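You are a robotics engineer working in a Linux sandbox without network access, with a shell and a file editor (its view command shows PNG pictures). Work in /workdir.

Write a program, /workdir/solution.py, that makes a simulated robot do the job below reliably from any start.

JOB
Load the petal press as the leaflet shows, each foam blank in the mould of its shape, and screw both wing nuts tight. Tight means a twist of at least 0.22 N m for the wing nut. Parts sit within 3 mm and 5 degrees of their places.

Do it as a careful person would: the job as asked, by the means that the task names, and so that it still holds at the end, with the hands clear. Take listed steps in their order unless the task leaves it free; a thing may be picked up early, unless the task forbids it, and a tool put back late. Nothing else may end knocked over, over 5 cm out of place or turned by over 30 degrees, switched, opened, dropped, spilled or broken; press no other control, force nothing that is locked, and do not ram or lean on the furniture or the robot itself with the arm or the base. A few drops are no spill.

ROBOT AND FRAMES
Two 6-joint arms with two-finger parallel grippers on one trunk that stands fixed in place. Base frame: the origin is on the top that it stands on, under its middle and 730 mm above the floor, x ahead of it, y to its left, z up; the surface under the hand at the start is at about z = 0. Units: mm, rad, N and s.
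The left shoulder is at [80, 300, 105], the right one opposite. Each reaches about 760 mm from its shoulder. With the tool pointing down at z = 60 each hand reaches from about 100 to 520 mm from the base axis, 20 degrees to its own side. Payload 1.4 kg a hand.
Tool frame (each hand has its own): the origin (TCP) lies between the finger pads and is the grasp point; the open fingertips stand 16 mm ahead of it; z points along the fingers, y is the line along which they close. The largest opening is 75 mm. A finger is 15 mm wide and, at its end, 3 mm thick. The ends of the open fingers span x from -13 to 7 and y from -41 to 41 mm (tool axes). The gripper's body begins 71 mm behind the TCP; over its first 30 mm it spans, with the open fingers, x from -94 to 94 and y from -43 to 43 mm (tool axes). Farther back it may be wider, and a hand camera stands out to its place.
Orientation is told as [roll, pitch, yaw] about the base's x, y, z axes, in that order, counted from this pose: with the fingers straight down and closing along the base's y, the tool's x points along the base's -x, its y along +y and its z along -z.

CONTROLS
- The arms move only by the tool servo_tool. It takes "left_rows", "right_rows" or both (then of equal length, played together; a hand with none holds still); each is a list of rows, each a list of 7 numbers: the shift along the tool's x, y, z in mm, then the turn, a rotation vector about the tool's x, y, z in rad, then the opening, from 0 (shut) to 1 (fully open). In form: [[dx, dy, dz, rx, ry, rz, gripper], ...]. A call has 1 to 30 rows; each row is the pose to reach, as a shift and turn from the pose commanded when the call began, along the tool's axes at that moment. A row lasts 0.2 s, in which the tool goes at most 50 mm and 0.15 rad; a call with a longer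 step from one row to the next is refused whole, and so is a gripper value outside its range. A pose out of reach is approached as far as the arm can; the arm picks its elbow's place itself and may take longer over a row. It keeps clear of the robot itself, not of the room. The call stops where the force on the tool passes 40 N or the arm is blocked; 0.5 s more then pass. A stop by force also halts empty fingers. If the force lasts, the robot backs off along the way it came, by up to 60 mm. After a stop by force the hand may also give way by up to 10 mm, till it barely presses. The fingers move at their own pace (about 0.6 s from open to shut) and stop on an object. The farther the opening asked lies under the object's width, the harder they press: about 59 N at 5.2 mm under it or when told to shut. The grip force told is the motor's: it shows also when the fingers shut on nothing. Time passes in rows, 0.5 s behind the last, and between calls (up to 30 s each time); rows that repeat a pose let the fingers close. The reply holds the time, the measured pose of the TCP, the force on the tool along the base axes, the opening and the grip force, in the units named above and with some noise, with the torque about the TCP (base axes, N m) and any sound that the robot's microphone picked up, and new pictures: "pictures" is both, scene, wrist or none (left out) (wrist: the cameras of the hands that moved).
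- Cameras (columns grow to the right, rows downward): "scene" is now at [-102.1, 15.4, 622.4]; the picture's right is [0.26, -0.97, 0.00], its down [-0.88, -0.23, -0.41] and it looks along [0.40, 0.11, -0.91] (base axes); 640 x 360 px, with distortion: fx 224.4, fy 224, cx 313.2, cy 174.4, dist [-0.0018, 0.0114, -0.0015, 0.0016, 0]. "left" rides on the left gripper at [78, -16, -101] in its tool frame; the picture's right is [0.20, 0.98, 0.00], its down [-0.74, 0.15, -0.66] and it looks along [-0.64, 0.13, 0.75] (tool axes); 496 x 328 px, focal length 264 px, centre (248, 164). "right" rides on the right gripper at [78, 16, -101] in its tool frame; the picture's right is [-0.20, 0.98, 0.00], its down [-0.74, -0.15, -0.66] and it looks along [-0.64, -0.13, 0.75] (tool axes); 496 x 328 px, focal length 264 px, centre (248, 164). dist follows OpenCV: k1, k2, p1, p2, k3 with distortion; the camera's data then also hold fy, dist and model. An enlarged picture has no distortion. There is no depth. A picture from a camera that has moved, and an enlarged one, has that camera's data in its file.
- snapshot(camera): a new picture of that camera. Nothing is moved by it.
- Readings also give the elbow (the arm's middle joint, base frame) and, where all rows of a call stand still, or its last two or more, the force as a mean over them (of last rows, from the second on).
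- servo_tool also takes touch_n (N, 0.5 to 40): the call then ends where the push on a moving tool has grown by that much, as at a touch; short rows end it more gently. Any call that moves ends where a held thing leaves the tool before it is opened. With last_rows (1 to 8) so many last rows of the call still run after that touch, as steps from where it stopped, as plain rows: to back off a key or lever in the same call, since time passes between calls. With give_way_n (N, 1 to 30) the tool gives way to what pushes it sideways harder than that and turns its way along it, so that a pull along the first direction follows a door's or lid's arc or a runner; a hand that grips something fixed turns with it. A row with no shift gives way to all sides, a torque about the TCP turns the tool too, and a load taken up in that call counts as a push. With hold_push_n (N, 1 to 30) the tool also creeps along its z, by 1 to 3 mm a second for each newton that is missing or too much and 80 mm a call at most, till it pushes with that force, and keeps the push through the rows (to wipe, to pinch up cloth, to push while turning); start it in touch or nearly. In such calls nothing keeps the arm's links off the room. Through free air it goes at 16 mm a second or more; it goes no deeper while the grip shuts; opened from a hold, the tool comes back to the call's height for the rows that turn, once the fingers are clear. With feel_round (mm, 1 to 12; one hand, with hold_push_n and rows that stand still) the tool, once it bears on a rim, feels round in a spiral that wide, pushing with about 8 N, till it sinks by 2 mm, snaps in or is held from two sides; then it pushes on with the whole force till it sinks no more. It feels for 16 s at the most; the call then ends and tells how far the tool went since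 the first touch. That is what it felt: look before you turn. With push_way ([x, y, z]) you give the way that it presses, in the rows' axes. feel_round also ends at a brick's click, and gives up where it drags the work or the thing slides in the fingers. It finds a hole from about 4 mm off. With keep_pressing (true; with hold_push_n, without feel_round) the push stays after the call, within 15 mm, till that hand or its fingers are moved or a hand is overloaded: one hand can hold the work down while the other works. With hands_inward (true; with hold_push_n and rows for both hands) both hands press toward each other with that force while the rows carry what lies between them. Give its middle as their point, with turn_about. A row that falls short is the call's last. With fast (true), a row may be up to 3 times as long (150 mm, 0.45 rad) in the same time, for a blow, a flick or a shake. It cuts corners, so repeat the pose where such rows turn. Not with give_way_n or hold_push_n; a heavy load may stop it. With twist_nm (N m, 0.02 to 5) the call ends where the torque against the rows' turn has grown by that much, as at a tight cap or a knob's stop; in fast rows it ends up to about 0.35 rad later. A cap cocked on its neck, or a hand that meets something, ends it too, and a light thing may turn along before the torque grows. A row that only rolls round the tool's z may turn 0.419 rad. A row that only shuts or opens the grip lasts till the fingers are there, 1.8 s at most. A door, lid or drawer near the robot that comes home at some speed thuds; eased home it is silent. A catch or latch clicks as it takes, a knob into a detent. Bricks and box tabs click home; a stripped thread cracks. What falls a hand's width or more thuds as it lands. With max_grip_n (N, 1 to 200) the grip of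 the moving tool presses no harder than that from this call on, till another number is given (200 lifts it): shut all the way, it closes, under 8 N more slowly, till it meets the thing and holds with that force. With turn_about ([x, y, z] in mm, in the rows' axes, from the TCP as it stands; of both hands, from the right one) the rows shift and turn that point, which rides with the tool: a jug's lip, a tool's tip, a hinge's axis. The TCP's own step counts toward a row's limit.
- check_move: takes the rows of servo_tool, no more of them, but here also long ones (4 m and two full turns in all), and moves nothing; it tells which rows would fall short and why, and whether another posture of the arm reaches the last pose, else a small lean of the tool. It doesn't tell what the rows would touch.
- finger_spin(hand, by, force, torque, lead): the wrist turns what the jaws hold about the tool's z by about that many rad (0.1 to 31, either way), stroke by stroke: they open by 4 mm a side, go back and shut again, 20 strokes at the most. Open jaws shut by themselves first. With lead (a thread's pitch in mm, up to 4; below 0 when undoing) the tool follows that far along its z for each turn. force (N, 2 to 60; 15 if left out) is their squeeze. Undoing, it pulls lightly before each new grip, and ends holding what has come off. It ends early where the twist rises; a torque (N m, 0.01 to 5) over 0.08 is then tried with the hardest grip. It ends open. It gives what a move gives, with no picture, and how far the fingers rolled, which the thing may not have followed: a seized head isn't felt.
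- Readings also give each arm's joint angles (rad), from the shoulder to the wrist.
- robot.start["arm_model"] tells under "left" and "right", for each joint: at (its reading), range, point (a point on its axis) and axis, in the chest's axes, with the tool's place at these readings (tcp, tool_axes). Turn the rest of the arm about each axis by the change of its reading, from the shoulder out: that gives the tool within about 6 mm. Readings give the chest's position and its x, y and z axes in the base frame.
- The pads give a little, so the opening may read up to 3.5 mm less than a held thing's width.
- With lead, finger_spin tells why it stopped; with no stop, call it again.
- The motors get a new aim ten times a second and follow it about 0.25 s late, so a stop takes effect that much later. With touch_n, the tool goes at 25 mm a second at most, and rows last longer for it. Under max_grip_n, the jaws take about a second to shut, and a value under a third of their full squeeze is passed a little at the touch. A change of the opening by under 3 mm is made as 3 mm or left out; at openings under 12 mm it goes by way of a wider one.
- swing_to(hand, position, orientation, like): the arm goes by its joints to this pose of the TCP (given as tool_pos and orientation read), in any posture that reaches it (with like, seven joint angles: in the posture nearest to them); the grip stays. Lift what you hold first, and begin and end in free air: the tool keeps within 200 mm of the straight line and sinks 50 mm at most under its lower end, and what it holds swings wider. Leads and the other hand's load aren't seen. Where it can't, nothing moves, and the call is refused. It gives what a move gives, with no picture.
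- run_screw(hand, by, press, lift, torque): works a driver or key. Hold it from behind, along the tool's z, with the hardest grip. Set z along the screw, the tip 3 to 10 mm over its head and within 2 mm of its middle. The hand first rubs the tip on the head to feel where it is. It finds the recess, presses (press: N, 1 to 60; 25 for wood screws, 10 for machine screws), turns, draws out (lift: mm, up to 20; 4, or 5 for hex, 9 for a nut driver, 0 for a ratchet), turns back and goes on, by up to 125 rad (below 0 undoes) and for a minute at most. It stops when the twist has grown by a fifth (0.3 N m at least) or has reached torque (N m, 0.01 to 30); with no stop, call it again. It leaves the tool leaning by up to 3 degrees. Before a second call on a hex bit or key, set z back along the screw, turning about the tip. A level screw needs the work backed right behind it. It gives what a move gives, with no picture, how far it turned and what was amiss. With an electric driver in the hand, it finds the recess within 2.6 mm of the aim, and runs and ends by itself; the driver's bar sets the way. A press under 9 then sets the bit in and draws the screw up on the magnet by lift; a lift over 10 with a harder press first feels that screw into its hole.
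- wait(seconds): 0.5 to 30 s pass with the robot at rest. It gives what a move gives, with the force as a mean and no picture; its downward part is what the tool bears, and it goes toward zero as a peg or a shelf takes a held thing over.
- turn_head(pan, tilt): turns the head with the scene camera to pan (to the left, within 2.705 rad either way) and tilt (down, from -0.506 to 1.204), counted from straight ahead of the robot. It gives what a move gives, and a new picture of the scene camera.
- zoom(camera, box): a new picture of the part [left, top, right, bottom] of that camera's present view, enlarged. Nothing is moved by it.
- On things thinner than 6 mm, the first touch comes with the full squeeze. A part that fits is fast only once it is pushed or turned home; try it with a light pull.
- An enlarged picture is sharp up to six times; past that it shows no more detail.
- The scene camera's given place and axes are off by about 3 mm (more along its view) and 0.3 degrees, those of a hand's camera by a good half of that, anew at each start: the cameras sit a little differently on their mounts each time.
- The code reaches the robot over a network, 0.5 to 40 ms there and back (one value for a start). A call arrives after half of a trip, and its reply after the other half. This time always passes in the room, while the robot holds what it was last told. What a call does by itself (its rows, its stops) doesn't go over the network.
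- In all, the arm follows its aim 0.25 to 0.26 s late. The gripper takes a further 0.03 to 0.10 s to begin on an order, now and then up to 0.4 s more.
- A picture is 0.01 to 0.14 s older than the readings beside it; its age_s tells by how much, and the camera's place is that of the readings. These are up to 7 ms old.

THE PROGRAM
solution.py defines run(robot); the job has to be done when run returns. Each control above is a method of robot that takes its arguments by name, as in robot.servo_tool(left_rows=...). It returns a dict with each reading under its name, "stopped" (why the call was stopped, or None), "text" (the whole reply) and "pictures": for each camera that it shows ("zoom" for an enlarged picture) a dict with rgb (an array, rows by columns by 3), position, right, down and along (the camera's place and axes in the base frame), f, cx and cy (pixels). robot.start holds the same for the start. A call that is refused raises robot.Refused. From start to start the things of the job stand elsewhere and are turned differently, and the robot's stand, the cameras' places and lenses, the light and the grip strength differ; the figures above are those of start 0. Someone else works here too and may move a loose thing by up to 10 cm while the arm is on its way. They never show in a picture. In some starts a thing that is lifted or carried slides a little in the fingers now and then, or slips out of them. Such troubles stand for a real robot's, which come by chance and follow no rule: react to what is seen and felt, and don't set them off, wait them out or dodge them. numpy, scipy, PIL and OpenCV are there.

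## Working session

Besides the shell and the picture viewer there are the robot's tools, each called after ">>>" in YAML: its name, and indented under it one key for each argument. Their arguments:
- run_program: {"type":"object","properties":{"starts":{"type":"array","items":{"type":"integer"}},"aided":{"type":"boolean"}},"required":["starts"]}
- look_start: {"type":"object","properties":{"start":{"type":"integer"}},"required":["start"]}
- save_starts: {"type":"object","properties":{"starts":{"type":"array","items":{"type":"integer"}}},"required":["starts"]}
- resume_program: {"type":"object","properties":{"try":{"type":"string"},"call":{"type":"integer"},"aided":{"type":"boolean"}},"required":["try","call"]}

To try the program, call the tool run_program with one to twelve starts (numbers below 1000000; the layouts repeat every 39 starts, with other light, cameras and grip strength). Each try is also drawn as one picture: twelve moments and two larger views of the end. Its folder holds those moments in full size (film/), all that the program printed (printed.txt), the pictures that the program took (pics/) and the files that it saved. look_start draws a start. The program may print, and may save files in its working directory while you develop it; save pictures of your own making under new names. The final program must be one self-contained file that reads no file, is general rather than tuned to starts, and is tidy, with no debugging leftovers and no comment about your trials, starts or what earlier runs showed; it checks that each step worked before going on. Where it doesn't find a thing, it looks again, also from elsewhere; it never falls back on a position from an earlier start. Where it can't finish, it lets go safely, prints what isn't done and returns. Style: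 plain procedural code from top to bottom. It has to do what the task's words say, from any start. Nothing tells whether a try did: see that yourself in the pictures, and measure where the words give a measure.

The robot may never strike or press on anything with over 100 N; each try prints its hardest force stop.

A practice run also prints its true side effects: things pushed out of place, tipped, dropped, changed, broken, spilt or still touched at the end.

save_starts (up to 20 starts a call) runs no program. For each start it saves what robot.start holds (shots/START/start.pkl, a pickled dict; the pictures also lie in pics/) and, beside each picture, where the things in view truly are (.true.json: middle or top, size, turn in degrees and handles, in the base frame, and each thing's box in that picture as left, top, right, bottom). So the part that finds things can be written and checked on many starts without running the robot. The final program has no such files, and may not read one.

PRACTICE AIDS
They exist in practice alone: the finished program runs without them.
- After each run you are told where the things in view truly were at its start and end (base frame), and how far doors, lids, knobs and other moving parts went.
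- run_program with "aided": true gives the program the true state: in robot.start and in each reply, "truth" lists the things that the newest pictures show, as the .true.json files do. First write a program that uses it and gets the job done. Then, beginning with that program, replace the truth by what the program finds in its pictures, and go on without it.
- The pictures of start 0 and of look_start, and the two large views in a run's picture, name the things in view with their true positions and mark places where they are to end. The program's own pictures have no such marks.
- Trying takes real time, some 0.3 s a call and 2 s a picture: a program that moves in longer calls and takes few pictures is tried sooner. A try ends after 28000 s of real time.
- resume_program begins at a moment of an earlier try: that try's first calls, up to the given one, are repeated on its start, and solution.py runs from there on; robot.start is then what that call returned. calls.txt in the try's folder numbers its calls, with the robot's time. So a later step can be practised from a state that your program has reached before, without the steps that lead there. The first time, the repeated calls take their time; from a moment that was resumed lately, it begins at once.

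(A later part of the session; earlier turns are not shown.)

```bash
cd /workdir && wc -l src/*.py && cat src/1_geometry.py src/2_models.py
```

```text
  159 src/1_geometry.py
  153 src/2_models.py
  158 src/3_filter.py
  213 src/4_vision.py
  287 src/5_motion.py
  226 src/6_survey.py
  369 src/7_handling.py
  280 src/8_job.py
   89 src/9_run.py
 1934 total
"""Loads the petal press in the leaflet's order and screws both wing nuts tight.

The head camera surveys the table, and the hand cameras measure each thing before it is taken and each
place before something is put there. Every picture is fitted with a wire model of the thing. One Kalman
filter turns these fits into the poses of the things and the errors of the arms and cameras.

Units: mm, rad, N. A pose is a 4 x 4 matrix. A thing's frame lies in the middle of its underside, with x
along its length and z up.
"""
from contextlib import suppress
from functools import lru_cache
from itertools import product
from types import SimpleNamespace

import cv2
import numpy as np
from scipy.linalg import block_diag
from scipy.sparse.csgraph import dijkstra
from scipy.spatial import ConvexHull
from scipy.spatial.transform import Rotation

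DEG = np.pi / 180
HANDS = ("left", "right")
S = SimpleNamespace()  # all that the program knows of the robot and the table


class Setback(Exception):
    """A step has gone wrong and has to be begun again."""


class Slip(Setback):
    """A thing has left the fingers."""


# ---------------------------------------------------------------- poses and solids

def pose(place=(0, 0, 0), turn=(0, 0, 0)):
    T = np.eye(4)
    T[:3, :3] = cv2.Rodrigues(np.asarray(turn, float))[0]
    T[:3, 3] = place
    return T


def frame(place, *axes):
    T = pose(place)
    T[:3, :3] = np.transpose(axes)
    return T


def shift(x=0, y=0, z=0):
    return pose((x, y, z))


def turn(x=0, y=0, z=0):
    return pose(turn=(x, y, z))


def inv(T):
    return frame(-T[:3, 3] @ T[:3, :3], *T[:3, :3])


def apply(T, points):
    return np.asarray(points, float) @ T[:3, :3].T + T[:3, 3]


def nudge(T, d):
    """T after a shift and turn d along its own axes."""
    return T @ pose(d[:3], d[3:])


def between(A, B):
    """The shift and turn along A's axes that lead from A to B."""
    D = inv(A) @ B
    return np.r_[D[:3, 3], Rotation.from_matrix(D[:3, :3]).as_rotvec()]


def heading(T):
    return np.arctan2(T[1, 0], T[0, 0])


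def norm(v):
    return np.linalg.norm(v, axis=-1)


def oval(a, b, power=1.0, corners=20):
    t = np.arange(corners) * 2 * np.pi / corners
    return np.c_[a * np.cos(t), b * np.sign(np.sin(t)) * np.abs(np.sin(t)) ** power]


def solid(corners, spacing=3.0):
    """A convex body: its planes, and points along its edges with the tangent and the two faces' normals."""
    corners = np.array(list(corners), float)
    hull = ConvexHull(corners)
    edges = []
    for face, (triangle, neighbours) in enumerate(zip(hull.simplices, hull.neighbors)):
        for k, other in enumerate(neighbours):
            n1, n2 = hull.equations[face, :3], hull.equations[other, :3]
            if other > face and n1 @ n2 < 0.9999:
                a, b = corners[np.delete(triangle, k)]
                count = max(1, round(norm(b - a) / spacing))
                edges += [[*(a + (b - a) * (i + 0.5) / count), *((b - a) / norm(b - a)), *n1, *n2]
                          for i in range(count)]
    return SimpleNamespace(planes=np.unique(hull.equations.round(6), axis=0), edges=np.array(edges), corners=corners,
                           low=corners.min(axis=0)[:, None], high=corners.max(axis=0)[:, None])


def box(xs, ys, zs, spacing=3.0):
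    return solid(product(xs, ys, zs), spacing)


def prism(outline, z0, z1, spacing=3.0):
    return solid([(x, y, z) for x, y in outline for z in (z0, z1)], spacing)


def rim(outline, z):
    """Edge points round a hole in a level face."""
    along = np.roll(outline, -1, axis=0) - outline
    tx, ty = (along / norm(along)[:, None]).T
    zero = np.zeros(len(outline))
    return np.c_[outline + along / 2, zero + z, tx, ty, zero, zero, zero, zero + 1, -ty, tx, zero]


def shape(solids, rims=()):
    edges = np.vstack([s.edges for s in solids] + list(rims))
    corners = np.vstack([s.corners for s in solids])
    points = np.vstack([corners, edges[:, :3]])
    return SimpleNamespace(solids=solids, edges=edges, corners=corners, points=points, radius=norm(corners).max(),
                           probes=points[np.unique(np.round(points / 4), axis=0, return_index=True)[1]])


def outside(body, points):
    """How far each point lies outside a shape, at the least."""
    return np.min([(points @ s.planes[:, :3].T + s.planes[:, 3]).max(axis=1) for s in body.solids], axis=0)


def gap(a, A, b, B):
    """The distance between shape a at pose A and shape b at pose B, 30 mm at the most."""
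    D, least = inv(A) @ B, 30.0
    for body, points in ((a, apply(D, b.probes)), (b, apply(inv(D), a.probes))):
        columns = np.ascontiguousarray(points.T)
        for part in body.solids:
            near = columns[:, np.maximum(part.low - columns, columns - part.high).max(axis=0) < least]
            least = (part.planes[:, :3] @ near + part.planes[:, 3:]).max(axis=0).min(initial=least)
    return least


def hidden(body, eye, points, margin):
    """Which points the shape, grown by margin, hides from the eye (all in the shape's frame)."""
    result = np.zeros(len(points), bool)
    for s in body.solids:
        a = s.planes[:, :3] @ eye + s.planes[:, 3] - margin
        b = points @ s.planes[:, :3].T + s.planes[:, 3] - margin
        t = a / np.where(a == b, 1e-9, a - b)
        enter = np.where((a > 0) & (b <= 0), t, 0).max(axis=1, initial=0)
        leave = np.where((a <= 0) & (b > 0), t, 1).min(axis=1, initial=1)
        result |= ~((a > 0) & (b > 0)).any(axis=1) & (enter < leave)
    return result


# ---------------------------------------------------------------- the kit

LAYERS = (("blue", "leaf"), ("orange", "lily"), ("teal", "tulip"))  # the leaflet's moulds and blanks, bottom up
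BLANKS = {"leaf": (44.5, 17.0, 2.0), "lily": (40.5, 19.5, 1.37), "tulip": (32.5, 21.0, 0.95)}
STUD_X, STUD_R, STUD_TOP = 70.0, 4.0, 118.0
BASE_H, PLATE_H, BAR_H, BLANK_H, WASHER_H = 14.0, 12.0, 14.0, 3.0, 2.0
BOARD_H, PEDESTAL_H, HOLLOW = 6.0, 14.0, 3.5
HUB_R, HUB_H, PITCH = 8.25, 11.65, 1.25
THREAD_TOP, NUT_SEAT = 109.3, 102.0  # a nut slides on freely down to the first and is screwed down to the second
WING = ((8, 3.2), (13.8, 4.7), (19.6, 12.8), (18.7, 19.2), (17.5, 20.7), (15.7, 21.4), (12.3, 21.1), (10.9, 20.2), (6.8, 11.2))
TIGHT = 0.22
FLAT = ("blank", "washer")


def plate_shape(width, height, rims=()):
    holes = [rim(oval(4.9, 4.9) + (x, 0), height) for x in (-STUD_X, STUD_X)]
    return shape([box((-85, 85), (-width / 2, width / 2), (0, height))], holes + list(rims))


@lru_cache(maxsize=None)
def blank_shape(name, width):
    a, _, power = BLANKS[name]
    return shape([prism(oval(a, width / 2, power), 0, BLANK_H)])


def kit_shapes():
    studs = [prism(oval(STUD_R, STUD_R, corners=16) + (x, 0), BASE_H, STUD_TOP) for x in (-STUD_X, STUD_X)]
    wings = [solid([(x, side * r, z) for r, z in WING for x in (-1.65, 1.65)], 1.5) for side in (-1, 1)]
    shapes = {"base": shape([box((-100, 100), (-50, 50), (0, BASE_H))] + studs), "bar": plate_shape(48, BAR_H)}
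    for colour, blank in LAYERS:
        a, b, power = BLANKS[blank]
        shapes[colour + " mould"] = plate_shape(56, PLATE_H, [rim(oval(a + 1, b + 1, power), PLATE_H)])
        shapes[colour + " cover"] = plate_shape(56, PLATE_H)
        shapes[blank] = blank_shape(blank, 2 * b)
    for k in "12":
        shapes["washer " + k] = shape([prism(oval(12, 12, corners=36), 0, WASHER_H)], [rim(oval(4.7, 4.7), WASHER_H)])
        shapes["nut " + k] = shape([prism(oval(HUB_R, HUB_R, corners=32), 0, HUB_H, 1.5)] + wings)
    return shapes


SHAPES = kit_shapes()


def grip_width(name):
    return 2 * SHAPES[name].points[:, 1].max()


def on_ends(grasp):
    """Whether a tool pose in a thing's frame closes along its z, as on the hub of a nut that lies on its side."""
    return abs(grasp[2, 1]) > 0.7


def open_width(name, grasp=np.eye(4)):
    return 46 if on_ends(grasp) else round(min(grip_width(name) + 14, FULL_OPENING))


def kind_of(name):
    return "blank" if name in BLANKS else name.split()[0] if name.startswith(("base", "washer", "nut")) else "plate"


# ---------------------------------------------------------------- the robot

# Joints, the same way round for both arms: base yaw, shoulder, elbow and wrist pitch, wrist yaw, roll.
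ARM_FOOT = {"left": np.array([60.0, 300.0, 0.0]), "right": np.array([60.0, -300.0, 0.0])}
SHOULDER_OUT, SHOULDER_UP, UPPER_ARM, WRIST_LINK = 20.1, 104.9, 264.0, 74.0
FOREARM, FOREARM_BEND = np.hypot(245.0, 60.0), np.arctan2(60.0, 245.0)
WRIST_IN_TOOL = np.array([-44.0, 0.0, -166.3])
JOINT_LOW = np.array([-2.55, -1.536, 0.035, -1.536, -1.536, -2.059])
JOINT_HIGH = np.array([2.55, 2.059, 3.054, 1.536, 1.536, 2.059])
FULL_OPENING, FINGERTIP = 75.0, 16.0
FINGER = ((13.4, -5.3, -0.3, 2.5), (-13.15, -30.0, 0.8, 7.2), (-56.0, -61.5, 2.5, 25.1))  # z, rear x, inner, outer y
MOUNT = {hand: shift(77.6, 16.1 * side, -101.2) @ turn(z=0.204 * side) @ turn(y=-0.7163) @ turn(z=np.pi / 2)
         for hand, side in zip(HANDS, (-1, 1))}  # the hand cameras in the tool frames
HAND_BODY = shape([box((-94, 8), (-48, 48), (-101, -64), 8)])
DOWN = turn(y=np.pi)  # the tool pointing straight down


@lru_cache(maxsize=None)
def finger_shape(opening, spacing=3.0):
    levels = [[(x, opening / 2 + y, z) for x in (rear, 6.5) for y in (inner, outer)] for z, rear, inner, outer in FINGER]
    fingers = shape([solid(np.array(a + b) * (1, side, 1), spacing) for a, b in zip(levels, levels[1:]) for side in (-1, 1)])
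    fingers.edges = fingers.edges[(np.abs(fingers.edges[:, 5]) > 0.1) | (fingers.edges[:, 2] > 0)]  # not the seams
    return fingers


@lru_cache(maxsize=None)
def hand_shape(hand, opening):
    """Fingers, body, wrist motor and camera, for keeping clear of things."""
    y = MOUNT[hand][1, 3]
    parts = [box((-94, 8), (-58, 58), (-101, -56), 8), box((-80, -8), (-36, 36), (-205, -101), 12),
             box((58, 96), (y - 19, y + 19), (-122, -82), 8), box((0, 70), (y - 14, y + 14), (-135, -100), 12)]
    return shape(finger_shape(opening, 5.0).solids + parts)


def other_hand(hand):
    return HANDS[hand == "left"]


def nearer_hand(T):
    return min(HANDS, key=lambda hand: norm(T[:3, 3] - ARM_FOOT[hand]))


def arm_points(hand, q):
    """Shoulder, elbow, wrist pitch joint and wrist centre."""
    out, up = np.array([np.cos(q[0]), np.sin(q[0]), 0]), np.array([0, 0, 1.0])
    points = [ARM_FOOT[hand] + SHOULDER_OUT * out + SHOULDER_UP * up]
    for length, angle in ((UPPER_ARM, q[1]), (FOREARM, q[1] + q[2] - FOREARM_BEND), (WRIST_LINK, q[1] + q[2] + q[3])):
        points.append(points[-1] + length * (np.sin(angle) * out + np.cos(angle) * up))
    return np.array(points)


def arm_shape(hand, q):
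    """The arm's pillar and links in the base frame."""
    joints = np.vstack([ARM_FOOT[hand], arm_points(hand, q)])
    ball = np.array([c for c in product((-1, 0, 1), repeat=3) if any(c)])
    ball = ball / norm(ball)[:, None]
    return shape([solid(np.vstack([a + r * ball, b + r * ball]), 40)
                  for a, b, r in zip(joints, joints[1:], (55, 55, 50, 50))])


def forward(hand, q):
    T = turn(z=q[0]) @ turn(y=q[1] + q[2] + q[3]) @ turn(x=-q[4]) @ turn(z=q[5])
    T[:3, 3] = arm_points(hand, q)[-1] - T[:3, :3] @ WRIST_IN_TOOL
    return T


def backward(hand, T):
    """The joint angles for a tool pose; the arm is stretched out where the pose is too far away."""
    wrist = apply(T, WRIST_IN_TOOL) - ARM_FOOT[hand]
    yaw = np.arctan2(wrist[1], wrist[0])
    M = turn(z=-yaw) @ T
    pitch = np.arctan2(M[0, 2], M[2, 2]) % (2 * np.pi)
    out = np.hypot(*wrist[:2]) - SHOULDER_OUT - WRIST_LINK * np.sin(pitch)
    up = wrist[2] - SHOULDER_UP - WRIST_LINK * np.cos(pitch)
    bend = np.arccos(np.clip((out ** 2 + up ** 2 - UPPER_ARM ** 2 - FOREARM ** 2) / (2 * UPPER_ARM * FOREARM), -1, 1))
    shoulder = np.arctan2(out, up) - np.arctan2(FOREARM * np.sin(bend), UPPER_ARM + FOREARM * np.cos(bend))
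    elbow = bend + FOREARM_BEND
    return np.array([yaw, shoulder, elbow, pitch - shoulder - elbow, np.arcsin(np.clip(M[1, 2], -1, 1)),
                     np.arctan2(M[1, 0], M[1, 1])])


def joint_room(q):
    """How far the joints are from their limits, and the arm from being stretched out or over its own foot."""
    out = (arm_points("left", np.r_[0, q[1:]])[-1] - ARM_FOOT["left"])[0]
    return min((q - JOINT_LOW).min(), (JOINT_HIGH - q).min(), q[2] - FOREARM_BEND - 0.35, (out - 50) / 300)


def read_pose(reply, hand):
    T = pose(reply[hand + "_tool_pos"])
    T[:3, :3] = Rotation.from_euler("xyz", reply[hand + "_orientation"]).as_matrix() @ DOWN[:3, :3]
    return T
```

```bash
cd /workdir && cat src/5_motion.py
```

```text
# ---------------------------------------------------------------- moving the arms

FRICTION = np.array([0.42, 1.15, 1.15, 0.92, 0.62, 0.6]) * DEG  # how far each joint trails its aim, to begin with
JOINT_SCATTER = np.array([0.18, 0.3, 0.3, 0.12, 0.08, 0.1]) * DEG  # how far a small step of each may miss
ROW_MM, ROW_RAD = 47.0, 0.14


def start_arms():
    S.arms, S.pedestals, S.mishaps = {}, {}, []
    S.fixtures = [(MAST, pose())] + [(PILLAR, pose(foot)) for foot in ARM_FOOT.values()]
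    for hand in HANDS:
        T = read_pose(S.robot.start, hand)
        S.arms[hand] = SimpleNamespace(q=backward(hand, T), aim=backward(hand, T), grip=1.0, opening=FULL_OPENING,
                                       lag={-1: -FRICTION, 1: FRICTION.copy()}, boost=np.full(6, 0.25 * DEG),
                                       slack=np.zeros(6), holding=0.0)


def take_reply(reply):
    S.reply = reply
    for hand in HANDS:
        note_joints(hand, backward(hand, read_pose(reply, hand)))
        S.arms[hand].opening = float(np.clip(reply[hand + "_width"], 0, FULL_OPENING))
    return reply


def check_load(hand, stopped):
    """A thing that has left the fingers is forgotten, to be looked for anew."""
    name = carried(hand)
    if name and (S.arms[hand].opening < 0.6 * S.arms[hand].holding or "left the" in (stopped or "")):
        print("! slip", name, tool_pose(hand)[:3, 3])  #D
        del S.things[name]
        set_grip(hand, open_width(name), 3, max_grip_n=200)
        raise Slip(f"the {name} has slipped out of the fingers")


def rows_needed(hand, a, b, speed=1.0):
    poses = [forward(hand, a + (b - a) * s) for s in np.linspace(0, 1, 5)]
    steps = np.array([between(A, B) for A, B in zip(poses, poses[1:])])
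    return max(1, int(np.ceil(4 * max(norm(steps[:, :3]).max() / ROW_MM, norm(steps[:, 3:]).max() / ROW_RAD) / speed)))


def joint_line(hand, a, b, speed=1.0):
    count = rows_needed(hand, a, b, speed)
    return [a + (b - a) * (k + 1) / count for k in range(count)]


def regain_aim(hand):
    """The robot's aim isn't read and is lost at a stop; aiming at the present pose makes it known."""
    S.arms[hand].aim = S.arms[hand].q
    try:
        take_reply(S.robot.swing_to(hand=hand, position=[float(v) for v in S.reply[hand + "_tool_pos"]],
                                    orientation=[float(v) for v in S.reply[hand + "_orientation"]]))
    except S.robot.Refused:
        pass


def send(hand, aims, **options):
    """Plays these joint aims, one to a row where the steps allow it. False if the call was stopped."""
    arm, aims = S.arms[hand], list(np.clip(aims, JOINT_LOW + 0.002, JOINT_HIGH - 0.002))
    while aims:
        rows = [row for a, b in zip([arm.aim] + aims, aims) for row in joint_line(hand, a, b)]
        rows, aims, origin = rows[:20], rows[20:], forward(hand, arm.aim)
        steps = [[*between(origin, forward(hand, row)).tolist(), arm.grip] for row in rows]
        reply = take_reply(S.robot.servo_tool(**{hand + "_rows": steps}, **options))
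        arm.aim = rows[-1]
        if "out of reach" in reply["text"]:
            print("   SHORT", reply["text"].split("\n")[0][:200], arm.q / DEG)  #D
            S.mishaps.append((hand, tool_pose(hand)))
        if reply["stopped"] or "out of reach" in reply["text"]:
            print("   STOPPED", reply["stopped"])  #D
            regain_aim(hand)
        check_load(hand, reply["stopped"])
        if "left the" in (reply["stopped"] or ""):  # with nothing held, something has only brushed past the fingers
            aims = rows[min(norm(np.array(rows) - arm.q).argmin() + 1, len(rows) - 1):] + aims
        elif reply["stopped"]:
            return False
    return True


def drive(hand, path, hold=2, learn=True, **options):
    """Takes the joints along a path of readings. Each aim leads by what friction will hold the joint back."""
    arm = S.arms[hand]
    q, way, run_up, aims = arm.q, np.zeros(6), np.zeros(6), []
    for goal in path:
        change = np.where(np.abs(goal - q) > 0.06 * DEG, goal - q, 0)
        run_up = np.where(change * way < 0, 0, run_up) + np.abs(change)
        way, q = np.where(change != 0, np.sign(change), way), q + change
        aims.append(q + np.select([way < 0, way > 0], [arm.lag[-1], arm.lag[1]], (arm.lag[-1] + arm.lag[1]) / 2))
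    if not send(hand, aims + aims[-1:] * hold, **options):
        return False
    if learn and hold >= 2:
        free = (aims[-1] > JOINT_LOW) & (aims[-1] < JOINT_HIGH) & (run_up > 0.5 * DEG)
        miss = np.clip(q - arm.q, -0.6 * DEG, 0.6 * DEG) * free
        for side in (-1, 1):
            lag = arm.lag[side] + miss * np.where(way == side, 0.7, -0.2)
            arm.lag[side] = np.clip(lag, side * FRICTION - 0.9 * DEG, side * FRICTION + 0.9 * DEG)
    return True


def set_grip(hand, opening, rows=2, **options):
    S.arms[hand].grip = float(np.clip(opening / FULL_OPENING, 0, 1))
    return send(hand, [S.arms[hand].aim] * rows, **options)


def pulse(hand, change):
    """Shifts joints by fractions of a degree: a short push beyond their friction, then an aim at rest."""
    arm = S.arms[hand]
    start, way = arm.q, np.sign(change)
    middle = start + (arm.lag[-1] + arm.lag[1]) / 2
    push = np.abs(change) / 0.6 + (arm.lag[1] - arm.lag[-1]) / 2 + arm.boost
    done = send(hand, [middle + way * push] + [middle + change] * 2)
    arm.boost = np.clip(arm.boost + 0.6 * way * (start + change - arm.q), -0.3 * DEG, 1.2 * DEG)
    return done


def align(hand, goal, point, tolerance, tries=14):
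    """Brings the tool to its goal within a tolerance at a point that it carries, along the base's axes.
    Each try moves only the joints that promise the least error. Gives what is left, in tolerances."""
    arm = S.arms[hand]

    def error(q):
        T = tool_at(hand, q)
        turned = Rotation.from_matrix(T[:3, :3] @ goal[:3, :3].T).as_rotvec()
        return np.r_[apply(T, point) - apply(goal, point), turned] / tolerance

    for attempt in range(tries):
        e = error(arm.q)
        if norm(e) < 1:
            break
        if attempt == 7:
            regain_aim(hand)
        J = np.transpose([(error(arm.q + 1e-5 * d) - e) / 1e-5 for d in np.eye(6)])
        options = []
        for chosen in list(product((0, 1), repeat=6))[1:]:
            change = -np.linalg.lstsq(J * chosen, e, rcond=None)[0] * chosen
            scatter = np.minimum(JOINT_SCATTER + 0.2 * np.abs(change), 0.35 * DEG) * chosen
            beyond = np.maximum(1.5 * DEG - joint_room(arm.q + change), 0) / DEG
            options.append((norm(e + J @ change) ** 2 + 0.5 * (norm(J.T) ** 2) @ scatter ** 2 + 20 * beyond, change))
        change = min(options, key=lambda option: option[0])[1]
        before = arm.q  #D
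        if not (pulse(hand, change) if np.abs(change).max() < 0.7 * DEG else drive(hand, [arm.q + change])):
            break
        print("     try", fmt(e * tolerance), change / DEG, (arm.q - before) / DEG)  #D
    print("   align", attempt, fmt(error(arm.q) * tolerance))  #D
    return norm(error(arm.q))


def straight(hand, goal, step=12.0, **options):
    """Moves the tool along a straight line, step mm to a row."""
    start = tool_pose(hand)
    d = between(start, goal)
    count = max(1, int(np.ceil(max(norm(d[:3]) / step, norm(d[3:]) / 0.1))))
    path = [joints_for(hand, nudge(start, d * (k + 1) / count)) for k in range(count)]
    return drive(hand, [np.clip(q, JOINT_LOW, JOINT_HIGH) for q in path], **options)


def sink(hand, depth):
    """Lowers the tool by the shoulder alone, so that the other joints keep their places."""
    q = S.arms[hand].q
    rate = (forward(hand, q + (0, 1e-4, 0, 0, 0, 0)) - forward(hand, q))[2, 3] / 1e-4
    return drive(hand, [q - np.array([0, depth / rate, 0, 0, 0, 0]) * k / 3 for k in (1, 2, 3)], learn=False)


def sinking_drift(hand, point, depth):
    """How far a point of the tool moves sideways while the shoulder lowers it."""
    here, there = (apply(forward(hand, S.arms[hand].q + (0, d, 0, 0, 0, 0)), point) for d in (0, 1e-4))
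    return (there - here) * (1, 1, 0) * depth / (here - there)[2]


# ---------------------------------------------------------------- keeping clear

PARKED = np.array([0, -0.65, 1.5, 0.1, 0, 0])  # leaning back, out of the head camera's view
MAST_FOOT = shape([prism(oval(58, 58, corners=8), 0, 25, 15)])
MAST = shape([prism(oval(42, 42, corners=8), 0, 600, 30)] + MAST_FOOT.solids)
WRIST = shape([prism(oval(42, 42, corners=8), -42, 42, 30)])
PILLAR = shape([prism(oval(66, 66, corners=12), 0, 200, 20), box((-36, 34), (-100, 100), (0, 8), 15)])
LEAFLET = shape([solid([(x, y, z) for x, z in ((15, 0), (280, 0), (280, 275), (210, 275)) for y in (-225, 225)], 15)])


def placed(body, T):
    points = apply(T, body.corners)
    return SimpleNamespace(body=body, T=T, low=points.min(axis=0), high=points.max(axis=0))


def limbs(hand, q, opening):
    """A hand and its arm at these joint readings: their shapes, each with its pose."""
    return [(hand_shape(hand, round(opening)), tool_at(hand, q)), (arm_shape(hand, q), pose())]


def obstacles(hand=None, ignored=None):
    """What there is to keep clear of. For a hand, that takes in the other one if it is holding something out."""
    found = [(SHAPES[name], thing_pose(name)) for name, thing in S.things.items() if name != ignored and thing.holder not in HANDS]
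    found += [pedestal for name, pedestal in S.pedestals.items() if name != ignored]
    other = other_hand(hand)
    if hand and carried(other):
        found += limbs(other, S.arms[other].q, S.arms[other].opening)
        found += [(SHAPES[name], thing_pose(name)) for name in {carried(other)} - {ignored}]
    return [placed(*item) for item in found + S.fixtures]


def room(body, T, world):
    """The distance of a shape from the nearest obstacle, 30 mm at the most."""
    it = placed(body, T)
    return min([30.0] + [gap(body, T, o.body, o.T) for o in world if np.maximum(o.low - it.high, it.low - o.high).max() < 30])


def carried(hand):
    return next((name for name, thing in S.things.items() if thing.holder == hand), None)


def clearance(hand, q, world):
    """The distance of the hand, its wrist and its load from the obstacles and the table."""
    T, name = tool_at(hand, q), carried(hand)
    bodies = [(hand_shape(hand, round(S.arms[hand].opening)), T)] + ([(SHAPES[name], T @ held_pose(name))] if name else [])
    bodies += [(WRIST, pose(point)) for point in arm_points(hand, q)[2:]]
    return min(min(room(body, B, world), apply(B, body.corners)[:, 2].min() - 6) for body, B in bodies)


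def leaning_joints(hand, T, most=90):
    """The joints for a tool pose, with the tool leaning outward as far as is needed to reach it."""
    outward = np.arctan2(*(T[:3, 3] - ARM_FOOT[hand])[1::-1])
    for lean in np.arange(0, most + 1, 4) * DEG:
        q = joints_for(hand, pose(T[:3, 3], lean * np.array([np.sin(outward), -np.cos(outward), 0])) @ frame((0, 0, 0), *T[:3, :3].T))
        if joint_room(q) > 2 * DEG:
            return q
    return None


def park(hand):
    if np.abs(S.arms[hand].q - PARKED).max() > 0.1:
        travel(hand, PARKED, hold=1)


def waypoints(hand, q, world):
    """Postures by which to leave or reach this one: above it, behind it and at random round it."""
    T, random = tool_at(hand, q), np.random.default_rng(0)
    poses = [shift(z=rise) @ T for rise in (25, 60, 110, 170, 230, 300)] + [T @ shift(z=-back) for back in (40, 90)]
    poses += [pose(step) @ T @ turn(*lean) for step, lean in zip(random.normal((0, 0, 90), 55, (14, 3)), random.normal(0, 0.2, (14, 3)))]
    found = [leaning_joints(hand, each) for each in poses if each[2, 3] < 420]
    return [each for each in found if each is not None and clearance(hand, each, world) > 4]


def route(hand, goal):
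    """The rows of the shortest way to these joint readings that keeps clear of everything, or as clear as can be."""
    world, stops = obstacles(hand), [S.arms[hand].q, goal]
    ends = [(forward(hand, q)[:3, 3], clearance(hand, q, world)) for q in stops]

    def check(a, b):
        """The least clearance on a leg, and its price for what it lacks; near the ends less is asked."""
        line, k, least, lack = joint_line(hand, a, b, 0.1), 0, 30, 0
        while k < len(line) and lack < 100:
            have, place = clearance(hand, line[k], world), forward(hand, line[k])[:3, 3]
            wanted = min(28, *(clear + 0.2 * norm(place - end) for end, clear in ends)) - 3
            least, lack = min(least, have), max(lack, wanted - have + 10 * max(min(wanted, 5) - have, 0))
            k += max(1, int(have / 6))
        return least, 0.2 * lack

    checked = dict.fromkeys([(0, 1), (1, 0)], check(*stops))
    if checked[0, 1][1] > 0:
        stops += waypoints(hand, stops[0], world) + waypoints(hand, goal, world) + [HOME - (0, 0.4, 0, 0.5, 0, 0)]
    cost = 0.2 + norm((np.array(stops)[:, None] - stops) * (1.5, 1.5, 1.5, 1, 1, 0.7))
    cost[0, 1] = cost[1, 0] = cost[0, 1] + checked[0, 1][1]
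    while True:
        following, legs = dijkstra(cost, indices=1, return_predecessors=True)[1], []
        while not legs or legs[-1][1] != 1:
            here = legs[-1][1] if legs else 0
            legs.append((here, following[here]))
        fresh = [leg for leg in legs if leg not in checked]
        if not fresh:
            break
        for a, b in fresh:
            checked[a, b] = checked[b, a] = check(stops[a], stops[b])
            cost[a, b] = cost[b, a] = cost[a, b] + checked[a, b][1]
        if len(checked) > 1000:
            cost += [[0 if (a, b) in checked else 1000 for a in range(len(cost))] for b in range(len(cost))]
    print(f"   travel {hand} legs={len(legs)} checks={len(checked) // 2} margin={-max(checked[leg][1] for leg in legs) / 0.2:.0f} least {min(checked[leg][0] for leg in legs):.0f} ends {ends[0][1]:.0f} {ends[1][1]:.0f}")  #D
    return [q for a, b in legs for q in joint_line(hand, stops[a], stops[b], np.interp(checked[a, b][0], (8, 24), (0.35, 0.9))) + [stops[b]]]


def travel(hand, goal, hold=2):
    if goal is not PARKED and not carried(other_hand(hand)):
        park(other_hand(hand))
    regain_aim(hand)
    if not drive(hand, route(hand, goal)[:-1], hold):
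        raise Setback(f"the {hand} arm was stopped on its way")
```

```bash
cd /workdir && cat src/7_handling.py
```

```text
# ---------------------------------------------------------------- looking with the hands

def close_up(hand, name):
    """An enlarged picture of a small thing from a hand's camera; None for a larger thing."""
    if kind_of(name) in ("nut", "washer"):
        return zoom(hand, apply(thing_pose(name), 2.2 * SHAPES[name].points - (0, 0, 15)))
    return None


def look(hand, *names):
    """Takes a picture with a hand's camera and fits these things in it. True if the first one is there."""
    view = close_up(hand, names[0]) or snapshot(hand)
    return [observe(view, name) for name in names][0]


def viewpoints(hand, target, distance):
    """The postures in which a hand's camera has the target in front of it, clear of the fingers."""
    world, found = obstacles(hand), []
    outward = np.arctan2(*(target - ARM_FOOT[hand])[1::-1])
    ahead = apply(MOUNT[hand], np.array([0, -0.22, 0.975]) * distance)
    for roll, lean, side in product((0, -40, 40, -80, 80), (0, -30, -15, 15, 30, 45), (0, -20, 20)):
        T = pose(target, (0, 0, outward)) @ turn(y=-lean * DEG) @ turn(x=side * DEG) @ turn(z=roll * DEG) @ DOWN @ pose(-ahead)
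        q = joints_for(hand, T)
        steep = (target - apply(T, MOUNT[hand][:3, 3]))[2] < -0.6 * distance
        if steep and joint_room(q) > 4 * DEG and clearance(hand, q, world) > 28:
            found.append(q)
    return found


def calibrate(name, hand, count=4):
    """Learns an arm's errors by looking at a thing from postures that differ as much as they can."""
    centre = apply(thing_pose(name), SHAPES[name].points.mean(axis=0) * 0.6)
    postures = [q for distance in (230, 290) for q in viewpoints(hand, centre, distance)]
    used, seen = [], 0
    while postures and seen < count and len(used) < 2 * count:
        if used:
            postures.sort(key=lambda q: min(norm((q - u) * (2, 2, 2, 1, 2, 1)) for u in used))
        else:
            postures.sort(key=lambda q: abs(q[5]) + abs(q[4]) + abs(q[1:4].sum() - 2.8), reverse=True)
        used.append(postures.pop())
        travel(hand, used[-1], hold=3)
        view = snapshot(hand)
        if len(used) <= 2:
            observe(view, "fingers")
        seen += bool(observe(view, name, 0.62))
    if not seen:
        del S.things[name]
        raise Setback(f"the {hand} hand doesn't see the {name}")


# ---------------------------------------------------------------- choosing grasps

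def tool_on(along, depth, lean):
    """The tool with its fingertips at (along, 0, depth), its camera toward +x and leaning down by so many degrees."""
    return shift(along, 0, depth + 6 * abs(np.sin(lean * DEG))) @ turn(y=lean * DEG) @ turn(x=np.pi) @ shift(z=-FINGERTIP)


@lru_cache(maxsize=None)
def grasps(kind):
    """The tool's poses on a thing, each with its cost. They close across its y, or on the ends of a nut's hub."""
    if kind == "plate":
        return [(tool_on(x, 1.5, lean), abs(x - 40) / 25 + abs(lean) / 15)
                for x, lean in product(range(-70, 71, 10), (0, 12, -12, 24, -24, 35))]
    if kind == "nut":
        by_wings = [(shift(z=15.5) @ turn(y=lean * DEG) @ turn(x=np.pi) @ shift(z=7.5 - FINGERTIP), abs(lean) / 20)
                    for lean in (0, 12, -12, 24, -24, 35, -35)]
        by_hub = [(shift(z=6.5) @ turn(z=side * lean * DEG) @ turn(y=(tilt - 90) * DEG) @ turn(z=side * np.pi / 2)
                   @ shift(z=0.5 - FINGERTIP), max((lean - 8) / 10, (8 - lean) / 6) + abs(tilt) / 4)
                  for lean, tilt, side in product((8, -2, 20, 32, -12), (0, 10, -10), (1, -1))]
        return by_wings + by_hub
    return [(tool_on(0, -3 - 6 * abs(np.sin(lean * DEG)) * (kind == "washer"), lean), abs(lean) / 10)
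            for lean in (0, 8, -8, 12, 16, -16, 19, 22, -22, 28, 35, -35)]


def holds(hand, name, grasp):
    """Whether the fingers have stopped at the width that this grasp should give."""
    if on_ends(grasp):
        return abs(S.arms[hand].opening - HUB_H) < 2.2
    least = {"plate": 0.85, "blank": 0.6, "washer": 0.85, "nut": 0.94}[kind_of(name)]
    return least * grip_width(name) < S.arms[hand].opening < grip_width(name) + 4


def same_poses(name, T):
    """The poses in which a thing looks as it does at T."""
    count = 12 if kind_of(name) == "washer" else 2
    return [T @ turn(z=2 * np.pi * k / count) for k in range(count)]


def strain(hand, poses, opening, world, leeway=0.0):
    """How poorly the tool fits at these poses: 0 with room to spare, infinite if not at all."""
    spare, clear, body = np.inf, np.inf, hand_shape(hand, opening)
    for T in poses:
        spare = min(spare, joint_room(joints_for(hand, T)) / DEG + leeway)
        clear = min(clear, (apply(T, body.corners)[:, 2] + np.where(body.corners[:, 2] > -50, 12, -BOARD_H)).min() + leeway)
        if spare < 1.5 or clear < 3:
            return np.inf
    clear = min(clear, *(room(body, T, world) + leeway for T in poses))
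    mishaps = sum(each == hand and norm(between(poses[0], T) * (1, 1, 1, 100, 100, 100)) < 14 for each, T in S.mishaps)
    return np.inf if clear < 2.5 else 10 * np.exp(-(spare - 1.5) / 2.5) + 10 * np.exp(-(clear - 2.5) / 2.5) + 2 * mishaps


def easiest(hand, name, T, grasp, rises, world, leeway=0.0):
    """The least strain of a grasp on a thing at T and at these heights above, and the same pose that gives it."""
    lifts = [shift(z=max(rise, 4 * (kind_of(name) in FLAT))) for rise in rises]  # fingertips may stand on what bears it
    return min(((strain(hand, [lift @ same @ grasp for lift in lifts], open_width(name, grasp), world, leeway), same)
                for same in same_poses(name, T)), key=lambda option: option[0])


def present_way(name):
    """The way in which a thing is held, at the cost of the grasp that is most like it."""
    grasp = inv(held_pose(name))
    cost = min(grasps(kind_of(name)), key=lambda option: norm(between(grasp, option[0]) * (1, 1, 1, 60, 60, 60)))[1]
    return SimpleNamespace(hand=S.things[name].holder, grasp=grasp, cost=cost)


def ways_at(name, poses, rises, only=None):
    """The hands and grasps that can hold a thing at one of these poses, cheapest first."""
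    found, world = [], obstacles(ignored=name)
    options = [(only.hand, (only.grasp, only.cost))] if only else product(HANDS, grasps(kind_of(name)))
    for hand, (grasp, cost) in options:
        effort, same = min((easiest(hand, name, T, grasp, rises, world, 1.5 * bool(only)) for T in poses), key=lambda option: option[0])
        found.append(SimpleNamespace(hand=hand, grasp=grasp, pose=same, cost=cost + effort))
    return sorted([way for way in found if np.isfinite(way.cost)], key=lambda way: way.cost)


def best_way(name, T, ways, world):
    """Of these ways, the cheapest one that can also hold the thing at T: its whole cost, the way and the same pose."""
    best = (np.inf, None, None)
    for way in ways:
        if way.cost < best[0]:
            effort, same = easiest(way.hand, name, T, way.grasp, (0, 20), world)
            best = min(best, (way.cost + effort, way, same), key=lambda option: option[0])
    return best


def free_places(name, world):
    """Poses at which a thing can be laid down between the arms, each with its price, cheapest first."""
    spread_out = SHAPES[name].points[::3] * (1.1, 1.25, 0)
    found, random = [], np.random.default_rng(0)
    for x, y, yaw in random.uniform((80, -220, 0), (340, 260, 2 * np.pi), (900, 3)):
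        T = pose((x, y, 0), (0, 0, yaw))
        heights = at_points(S.ground, apply(T, spread_out)[None])
        if np.isnan(heights).mean() > 0.15:
            continue
        uneven = np.nanmax(heights) - np.nanmin(heights) > 1
        T = shift(z=np.nanmax(heights)) @ T
        clear = room(SHAPES[name], T, world)
        if clear > 10 and (kind_of(name) == "plate" or not uneven):
            found.append((T, 3 * uneven + 10 * np.isnan(heights).mean() + (30 - clear) / 8))
    return sorted(found, key=lambda place: place[1])


def best_relay(name, takes, ways, world):
    """Where one of the takes can lay a thing down so that one of the ways can take it up:
    the whole cost, that take and the pose."""
    best, takes = (np.inf, None, None), [way for way in takes if not on_ends(way.grasp)]
    for count, (T, price) in enumerate(free_places(name, world) if takes else ()):
        if best[0] < takes[0].cost + ways[0].cost + 1.5 + count / 15:
            break
        onward = best_way(name, T, ways[:30], world)[0]
        if price + onward + takes[0].cost < best[0]:
            cost, way, same = best_way(name, T, takes[:30], world)
            best = min(best, (price + onward + cost, way, same), key=lambda option: option[0])
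    return best


def best_meeting(name, giver, ways, world):
    """The pose in the air at which the other hand can best take a thing over: the cost, its grasp and that pose."""
    taker, best, random = other_hand(giver.hand), (np.inf, None, None), np.random.default_rng(0)
    for way in sorted(ways, key=lambda each: each.cost + 10 * (each.hand != taker))[:4]:
        for x, y, z, yaw, lean in random.uniform((220, -120, 170, -np.pi, -1.3), (400, 120, 280, np.pi, 1.3), (500, 5)):
            tool = pose((x, y, z), (0, 0, yaw)) @ turn(y=lean) @ DOWN
            for T in same_poses(name, tool @ inv(way.grasp)):
                held = T @ giver.grasp
                cost = way.cost + abs(lean) + z / 100 + strain(giver.hand, [held, held @ shift(z=-50)], open_width(name), world)
                if cost < best[0]:
                    around = world + [placed(*part) for part in limbs(giver.hand, joints_for(giver.hand, held), 20)]
                    cost += strain(taker, [shift(z=rise) @ tool for rise in (0, 24, 60)], open_width(name), around)
                    best = min(best, (cost, way.grasp, T), key=lambda option: option[0])
    return best


# ---------------------------------------------------------------- taking and putting

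GRIP_FORCE = {"plate": 200, "blank": 4, "washer": 15, "nut": 30}


def turn_anchor(name, D):
    """Renames a thing's axes by a turn D that leaves its shape the same."""
    F = np.eye(len(S.x))
    F[np.ix_(S.slot[name], S.slot[name])] = block_diag(D[:3, :3].T, D[:3, :3].T)
    S.things[name].anchor = S.things[name].anchor @ D
    S.x, S.P = F @ S.x, F @ S.P @ F.T


def approach(hand, T, height, *asides):
    """Goes above a tool pose, or as near to that as the arm gets, shifted by one of the asides to have it in view."""
    world = obstacles(hand)
    for rise, aside in product((height, 0.6 * height, 0.3 * height), (*asides, (0, 0, 0))):
        q = leaning_joints(hand, shift(z=rise) @ T @ pose(aside), 25)
        if q is not None and clearance(hand, q, world) > 6:
            return travel(hand, q)
    return travel(hand, np.clip(joints_for(hand, shift(z=0.5 * height) @ T), JOINT_LOW, JOINT_HIGH))


def rise(hand, height, step=15):
    q = leaning_joints(hand, shift(z=height) @ tool_pose(hand), 20)
    straight(hand, shift(z=height) @ tool_pose(hand) if q is None else tool_at(hand, q), step)


def sight(hand, name):
    """Measures a thing where it lies. If it isn't there, it is forgotten, unless this picture shows where it is."""
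    if observe(close_up(hand, name) or snapshot(hand), name, 0.45 if kind_of(name) == "nut" else 0.55) is False and not carried(other_hand(hand)):
        del S.things[name]
        recognise(table_map([snapshot(hand)]), hand, name)
        raise Setback(f"the {name} isn't where it was")


def look_at_load(hand, name):
    """Measures how a thing sits in the fingers, where it may have slid."""
    slid = spread(3, 2, 3, 15, 15, 15) if kind_of(name) == "nut" else spread(8, 1, 4, 2, 12, 4)
    for doubt in (spread(0.4, 0.1, 0.4, 0.3, 0.7, 0.3), slid):
        loosen(name, doubt)
        if look(hand, name):
            return True
    return False


def on_pedestal(name):
    return name in S.pedestals and norm(between(S.pedestals[name][1], thing_pose(name))[:3]) < 10


def take(hand, name, grasp):
    """Measures a thing where it lies or where the other hand holds it out, grips it and gets it free."""
    arm, giver, T = S.arms[hand], S.things[name].holder, thing_pose(name)
    turn_anchor(name, inv(T) @ easiest(hand, name, T, grasp, (0, 20), obstacles(hand, name))[1])
    arm.grip = open_width(name, grasp) / FULL_OPENING
    approach(hand, thing_pose(name) @ grasp, 70, (25, 0, 0))
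    sight(hand, name)
    if np.isinf(easiest(hand, name, thing_pose(name), grasp, (0,), obstacles(hand, name), 1.5)[0]):
        raise Setback(f"the {name} needs another grasp")
    for height, step in ((24, 25), (3, 9)):
        straight(hand, shift(z=height) @ thing_pose(name) @ grasp, step)
        sight(hand, name)
    fallen = kind_of(name) in FLAT and not on_pedestal(name)
    for lift in (2.3,) if fallen else (0, 2.5):  # fingertips that rub on what bears the thing hold the arm back
        if align(hand, shift(z=lift) @ thing_pose(name) @ grasp, (0, 0, FINGERTIP), spread(1.3, 1.3, 1.2, 2, 2, 2), 5) < 1.7:
            break
    if name in BLANKS:  # the light grip that foam needs would stall where the fingertips rub
        set_grip(hand, 0.87 * grip_width(name))
    set_grip(hand, 0, 3, max_grip_n=GRIP_FORCE[kind_of(name)])
    print(f"   gripped {name}: {arm.opening:.1f} of {grip_width(name):.1f}, {S.reply[hand + '_gripper_force']} N")  #D
    if not holds(hand, name, grasp):
        S.mishaps.append((hand, tool_pose(hand)))
        set_grip(hand, open_width(name, grasp), 3, max_grip_n=200)
        rise(hand, 40)
        loosen(name, spread(5, 5, 2, 3, 3, 8))
        raise Setback(f"the fingers have missed the {name}")
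    attach(name, hand)
    arm.holding = arm.opening
    loosen(name, spread(1.5, 3, 1.5, 2, 2, 3))
    if kind_of(name) == "nut":
        loosen(name, spread(0, 0, 0, 7, 3, 3))
    else:
        insist(lambda x: (held_pose(name, x) @ grasp)[1, [3, 0, 2]], (0.4, DEG, 1.5 * DEG), name)
    if giver in HANDS:
        set_grip(giver, S.arms[giver].opening + 16, 3, max_grip_n=200)
        straight(giver, tool_pose(giver) @ shift(z=-50), 10)
        park(giver)
    else:
        rise(hand, 25, 8)
    look_at_load(hand, name)
    print("   held", fmt(between(inv(grasp), held_pose(name))))  #D


def hand_over(name, ways):
    """Holds a thing out to the other hand, which takes it in one of these ways."""
    giver = present_way(name)
    cost, grasp, T = best_meeting(name, giver, ways, obstacles(ignored=name))
    print("   meeting", cost, T is not None and (T[:3, 3], T[:3, 2], fmt(between(turn(x=np.pi), grasp))))  #D
    if np.isinf(cost):
        raise Setback(f"the {name} can't be handed over")
    travel(giver.hand, joints_for(giver.hand, T @ giver.grasp))
    look_at_load(giver.hand, name)
    take(other_hand(giver.hand), name, grasp)


def release(hand, name, holder=None):
    """Opens the fingers; the thing may shift as it comes to rest."""
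    attach(name, holder)
    set_grip(hand, open_width(name), 3, max_grip_n=200)
    loosen(name, spread(2, 2, 2, 4, 2, 3))


def put_down(hand, name, T):
    approach(hand, T @ inv(held_pose(name)), 35)
    look_at_load(hand, name)
    straight(hand, shift(z=4) @ T @ inv(held_pose(name)), 10)
    straight(hand, shift(z=-2) @ T @ inv(held_pose(name)), 3, learn=False)
    release(hand, name)
    rise(hand, 45)
    sight(hand, name)


def hook_poses(hand, name):
    """The poses in which the shut fingers stand behind a thing's nearer end, and have drawn it toward the arm."""
    T, points, world = thing_pose(name), SHAPES[name].points, obstacles(hand, name)
    end = min(apply(T, np.outer((-0.6, 0.6), (points[:, 0].max(), 0, 0))), key=lambda p: norm(p - ARM_FOOT[hand]))
    line = pose(ARM_FOOT[hand], (0, 0, np.arctan2(*(end - ARM_FOOT[hand])[1::-1])))
    out, aside, up = apply(inv(line) @ T, points).T
    behind = (out > out[np.abs(aside) < 10].max() - 15) & (np.abs(aside) < 10)
    tip = line @ shift(out[behind].max() + 14, 0, 0.65 * up[behind].min() + 0.35 * up[behind].max() - 1.5)
    options = []
    for lean, roll in product(range(10, 46, 5), (90, -90)):
        hooked = tip @ turn(y=-lean * DEG) @ DOWN @ turn(z=roll * DEG) @ shift(z=-FINGERTIP)
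        poses = [shift(z=20) @ hooked, hooked, pose(-55 * line[:3, 0]) @ hooked]
        options.append((strain(hand, poses[:2], 0, world) + strain(hand, poses[2:], 0, []) + lean / 10, poses))
    cost, poses = min(options, key=lambda option: option[0])
    if np.isinf(cost):
        raise Setback(f"the {name} is out of reach")
    return poses


def draw_nearer(name):
    hand = nearer_hand(thing_pose(name))
    S.arms[hand].grip = 0.0
    approach(hand, hook_poses(hand, name)[0], 15)
    sight(hand, name)
    for T in hook_poses(hand, name):
        straight(hand, T, 7, learn=False)
    rise(hand, 35)
    if not find(name):
        raise Setback(f"the {name} isn't to be found")


def fetch(name, seats, rises):
    """Takes a thing up so that it can be held at one of the seats, if need be after laying it down elsewhere or
    handing it over. Gives the hand and that seat."""
    ways = ways_at(name, seats, rises)
    for _ in range(8 if ways else 0):
        world, held = obstacles(ignored=name), S.things[name].holder in HANDS
        if held:
            takes = [present_way(name)]
            way = next(iter(ways_at(name, seats, rises, takes[0])), None)
            cost = way.cost if way else np.inf
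        else:
            cost, way, _ = best_way(name, thing_pose(name), ways, world)
            takes = ways_at(name, [thing_pose(name)], (0, 20))
        detour, first, place = best_relay(name, takes if cost > 9 + ways[0].cost else [], ways, world)
        print(f"   plan {name}: {len(ways)} ways from {ways[0].cost:.1f}, direct {cost:.1f}, relay {detour:.1f}")  #D
        if not takes:
            draw_nearer(name)
        elif not held:
            if np.isinf(min(cost, detour)):
                way = min(takes, key=lambda each: each.cost + 6 * (each.hand == ways[0].hand))
            elif detour + 5 < cost:
                way = first
            print("   way", way.hand, fmt(between(turn(x=np.pi), way.grasp)))  #D
            take(way.hand, name, way.grasp)
        elif np.isinf(min(cost, detour)):
            hand_over(name, ways)
        elif detour + 5 < cost:
            print("   relay", place[:3, 3], heading(place) / DEG)  #D
            put_down(first.hand, name, place)
        else:
            return way.hand, way.pose
    raise Setback(f"the {name} is out of reach")
```

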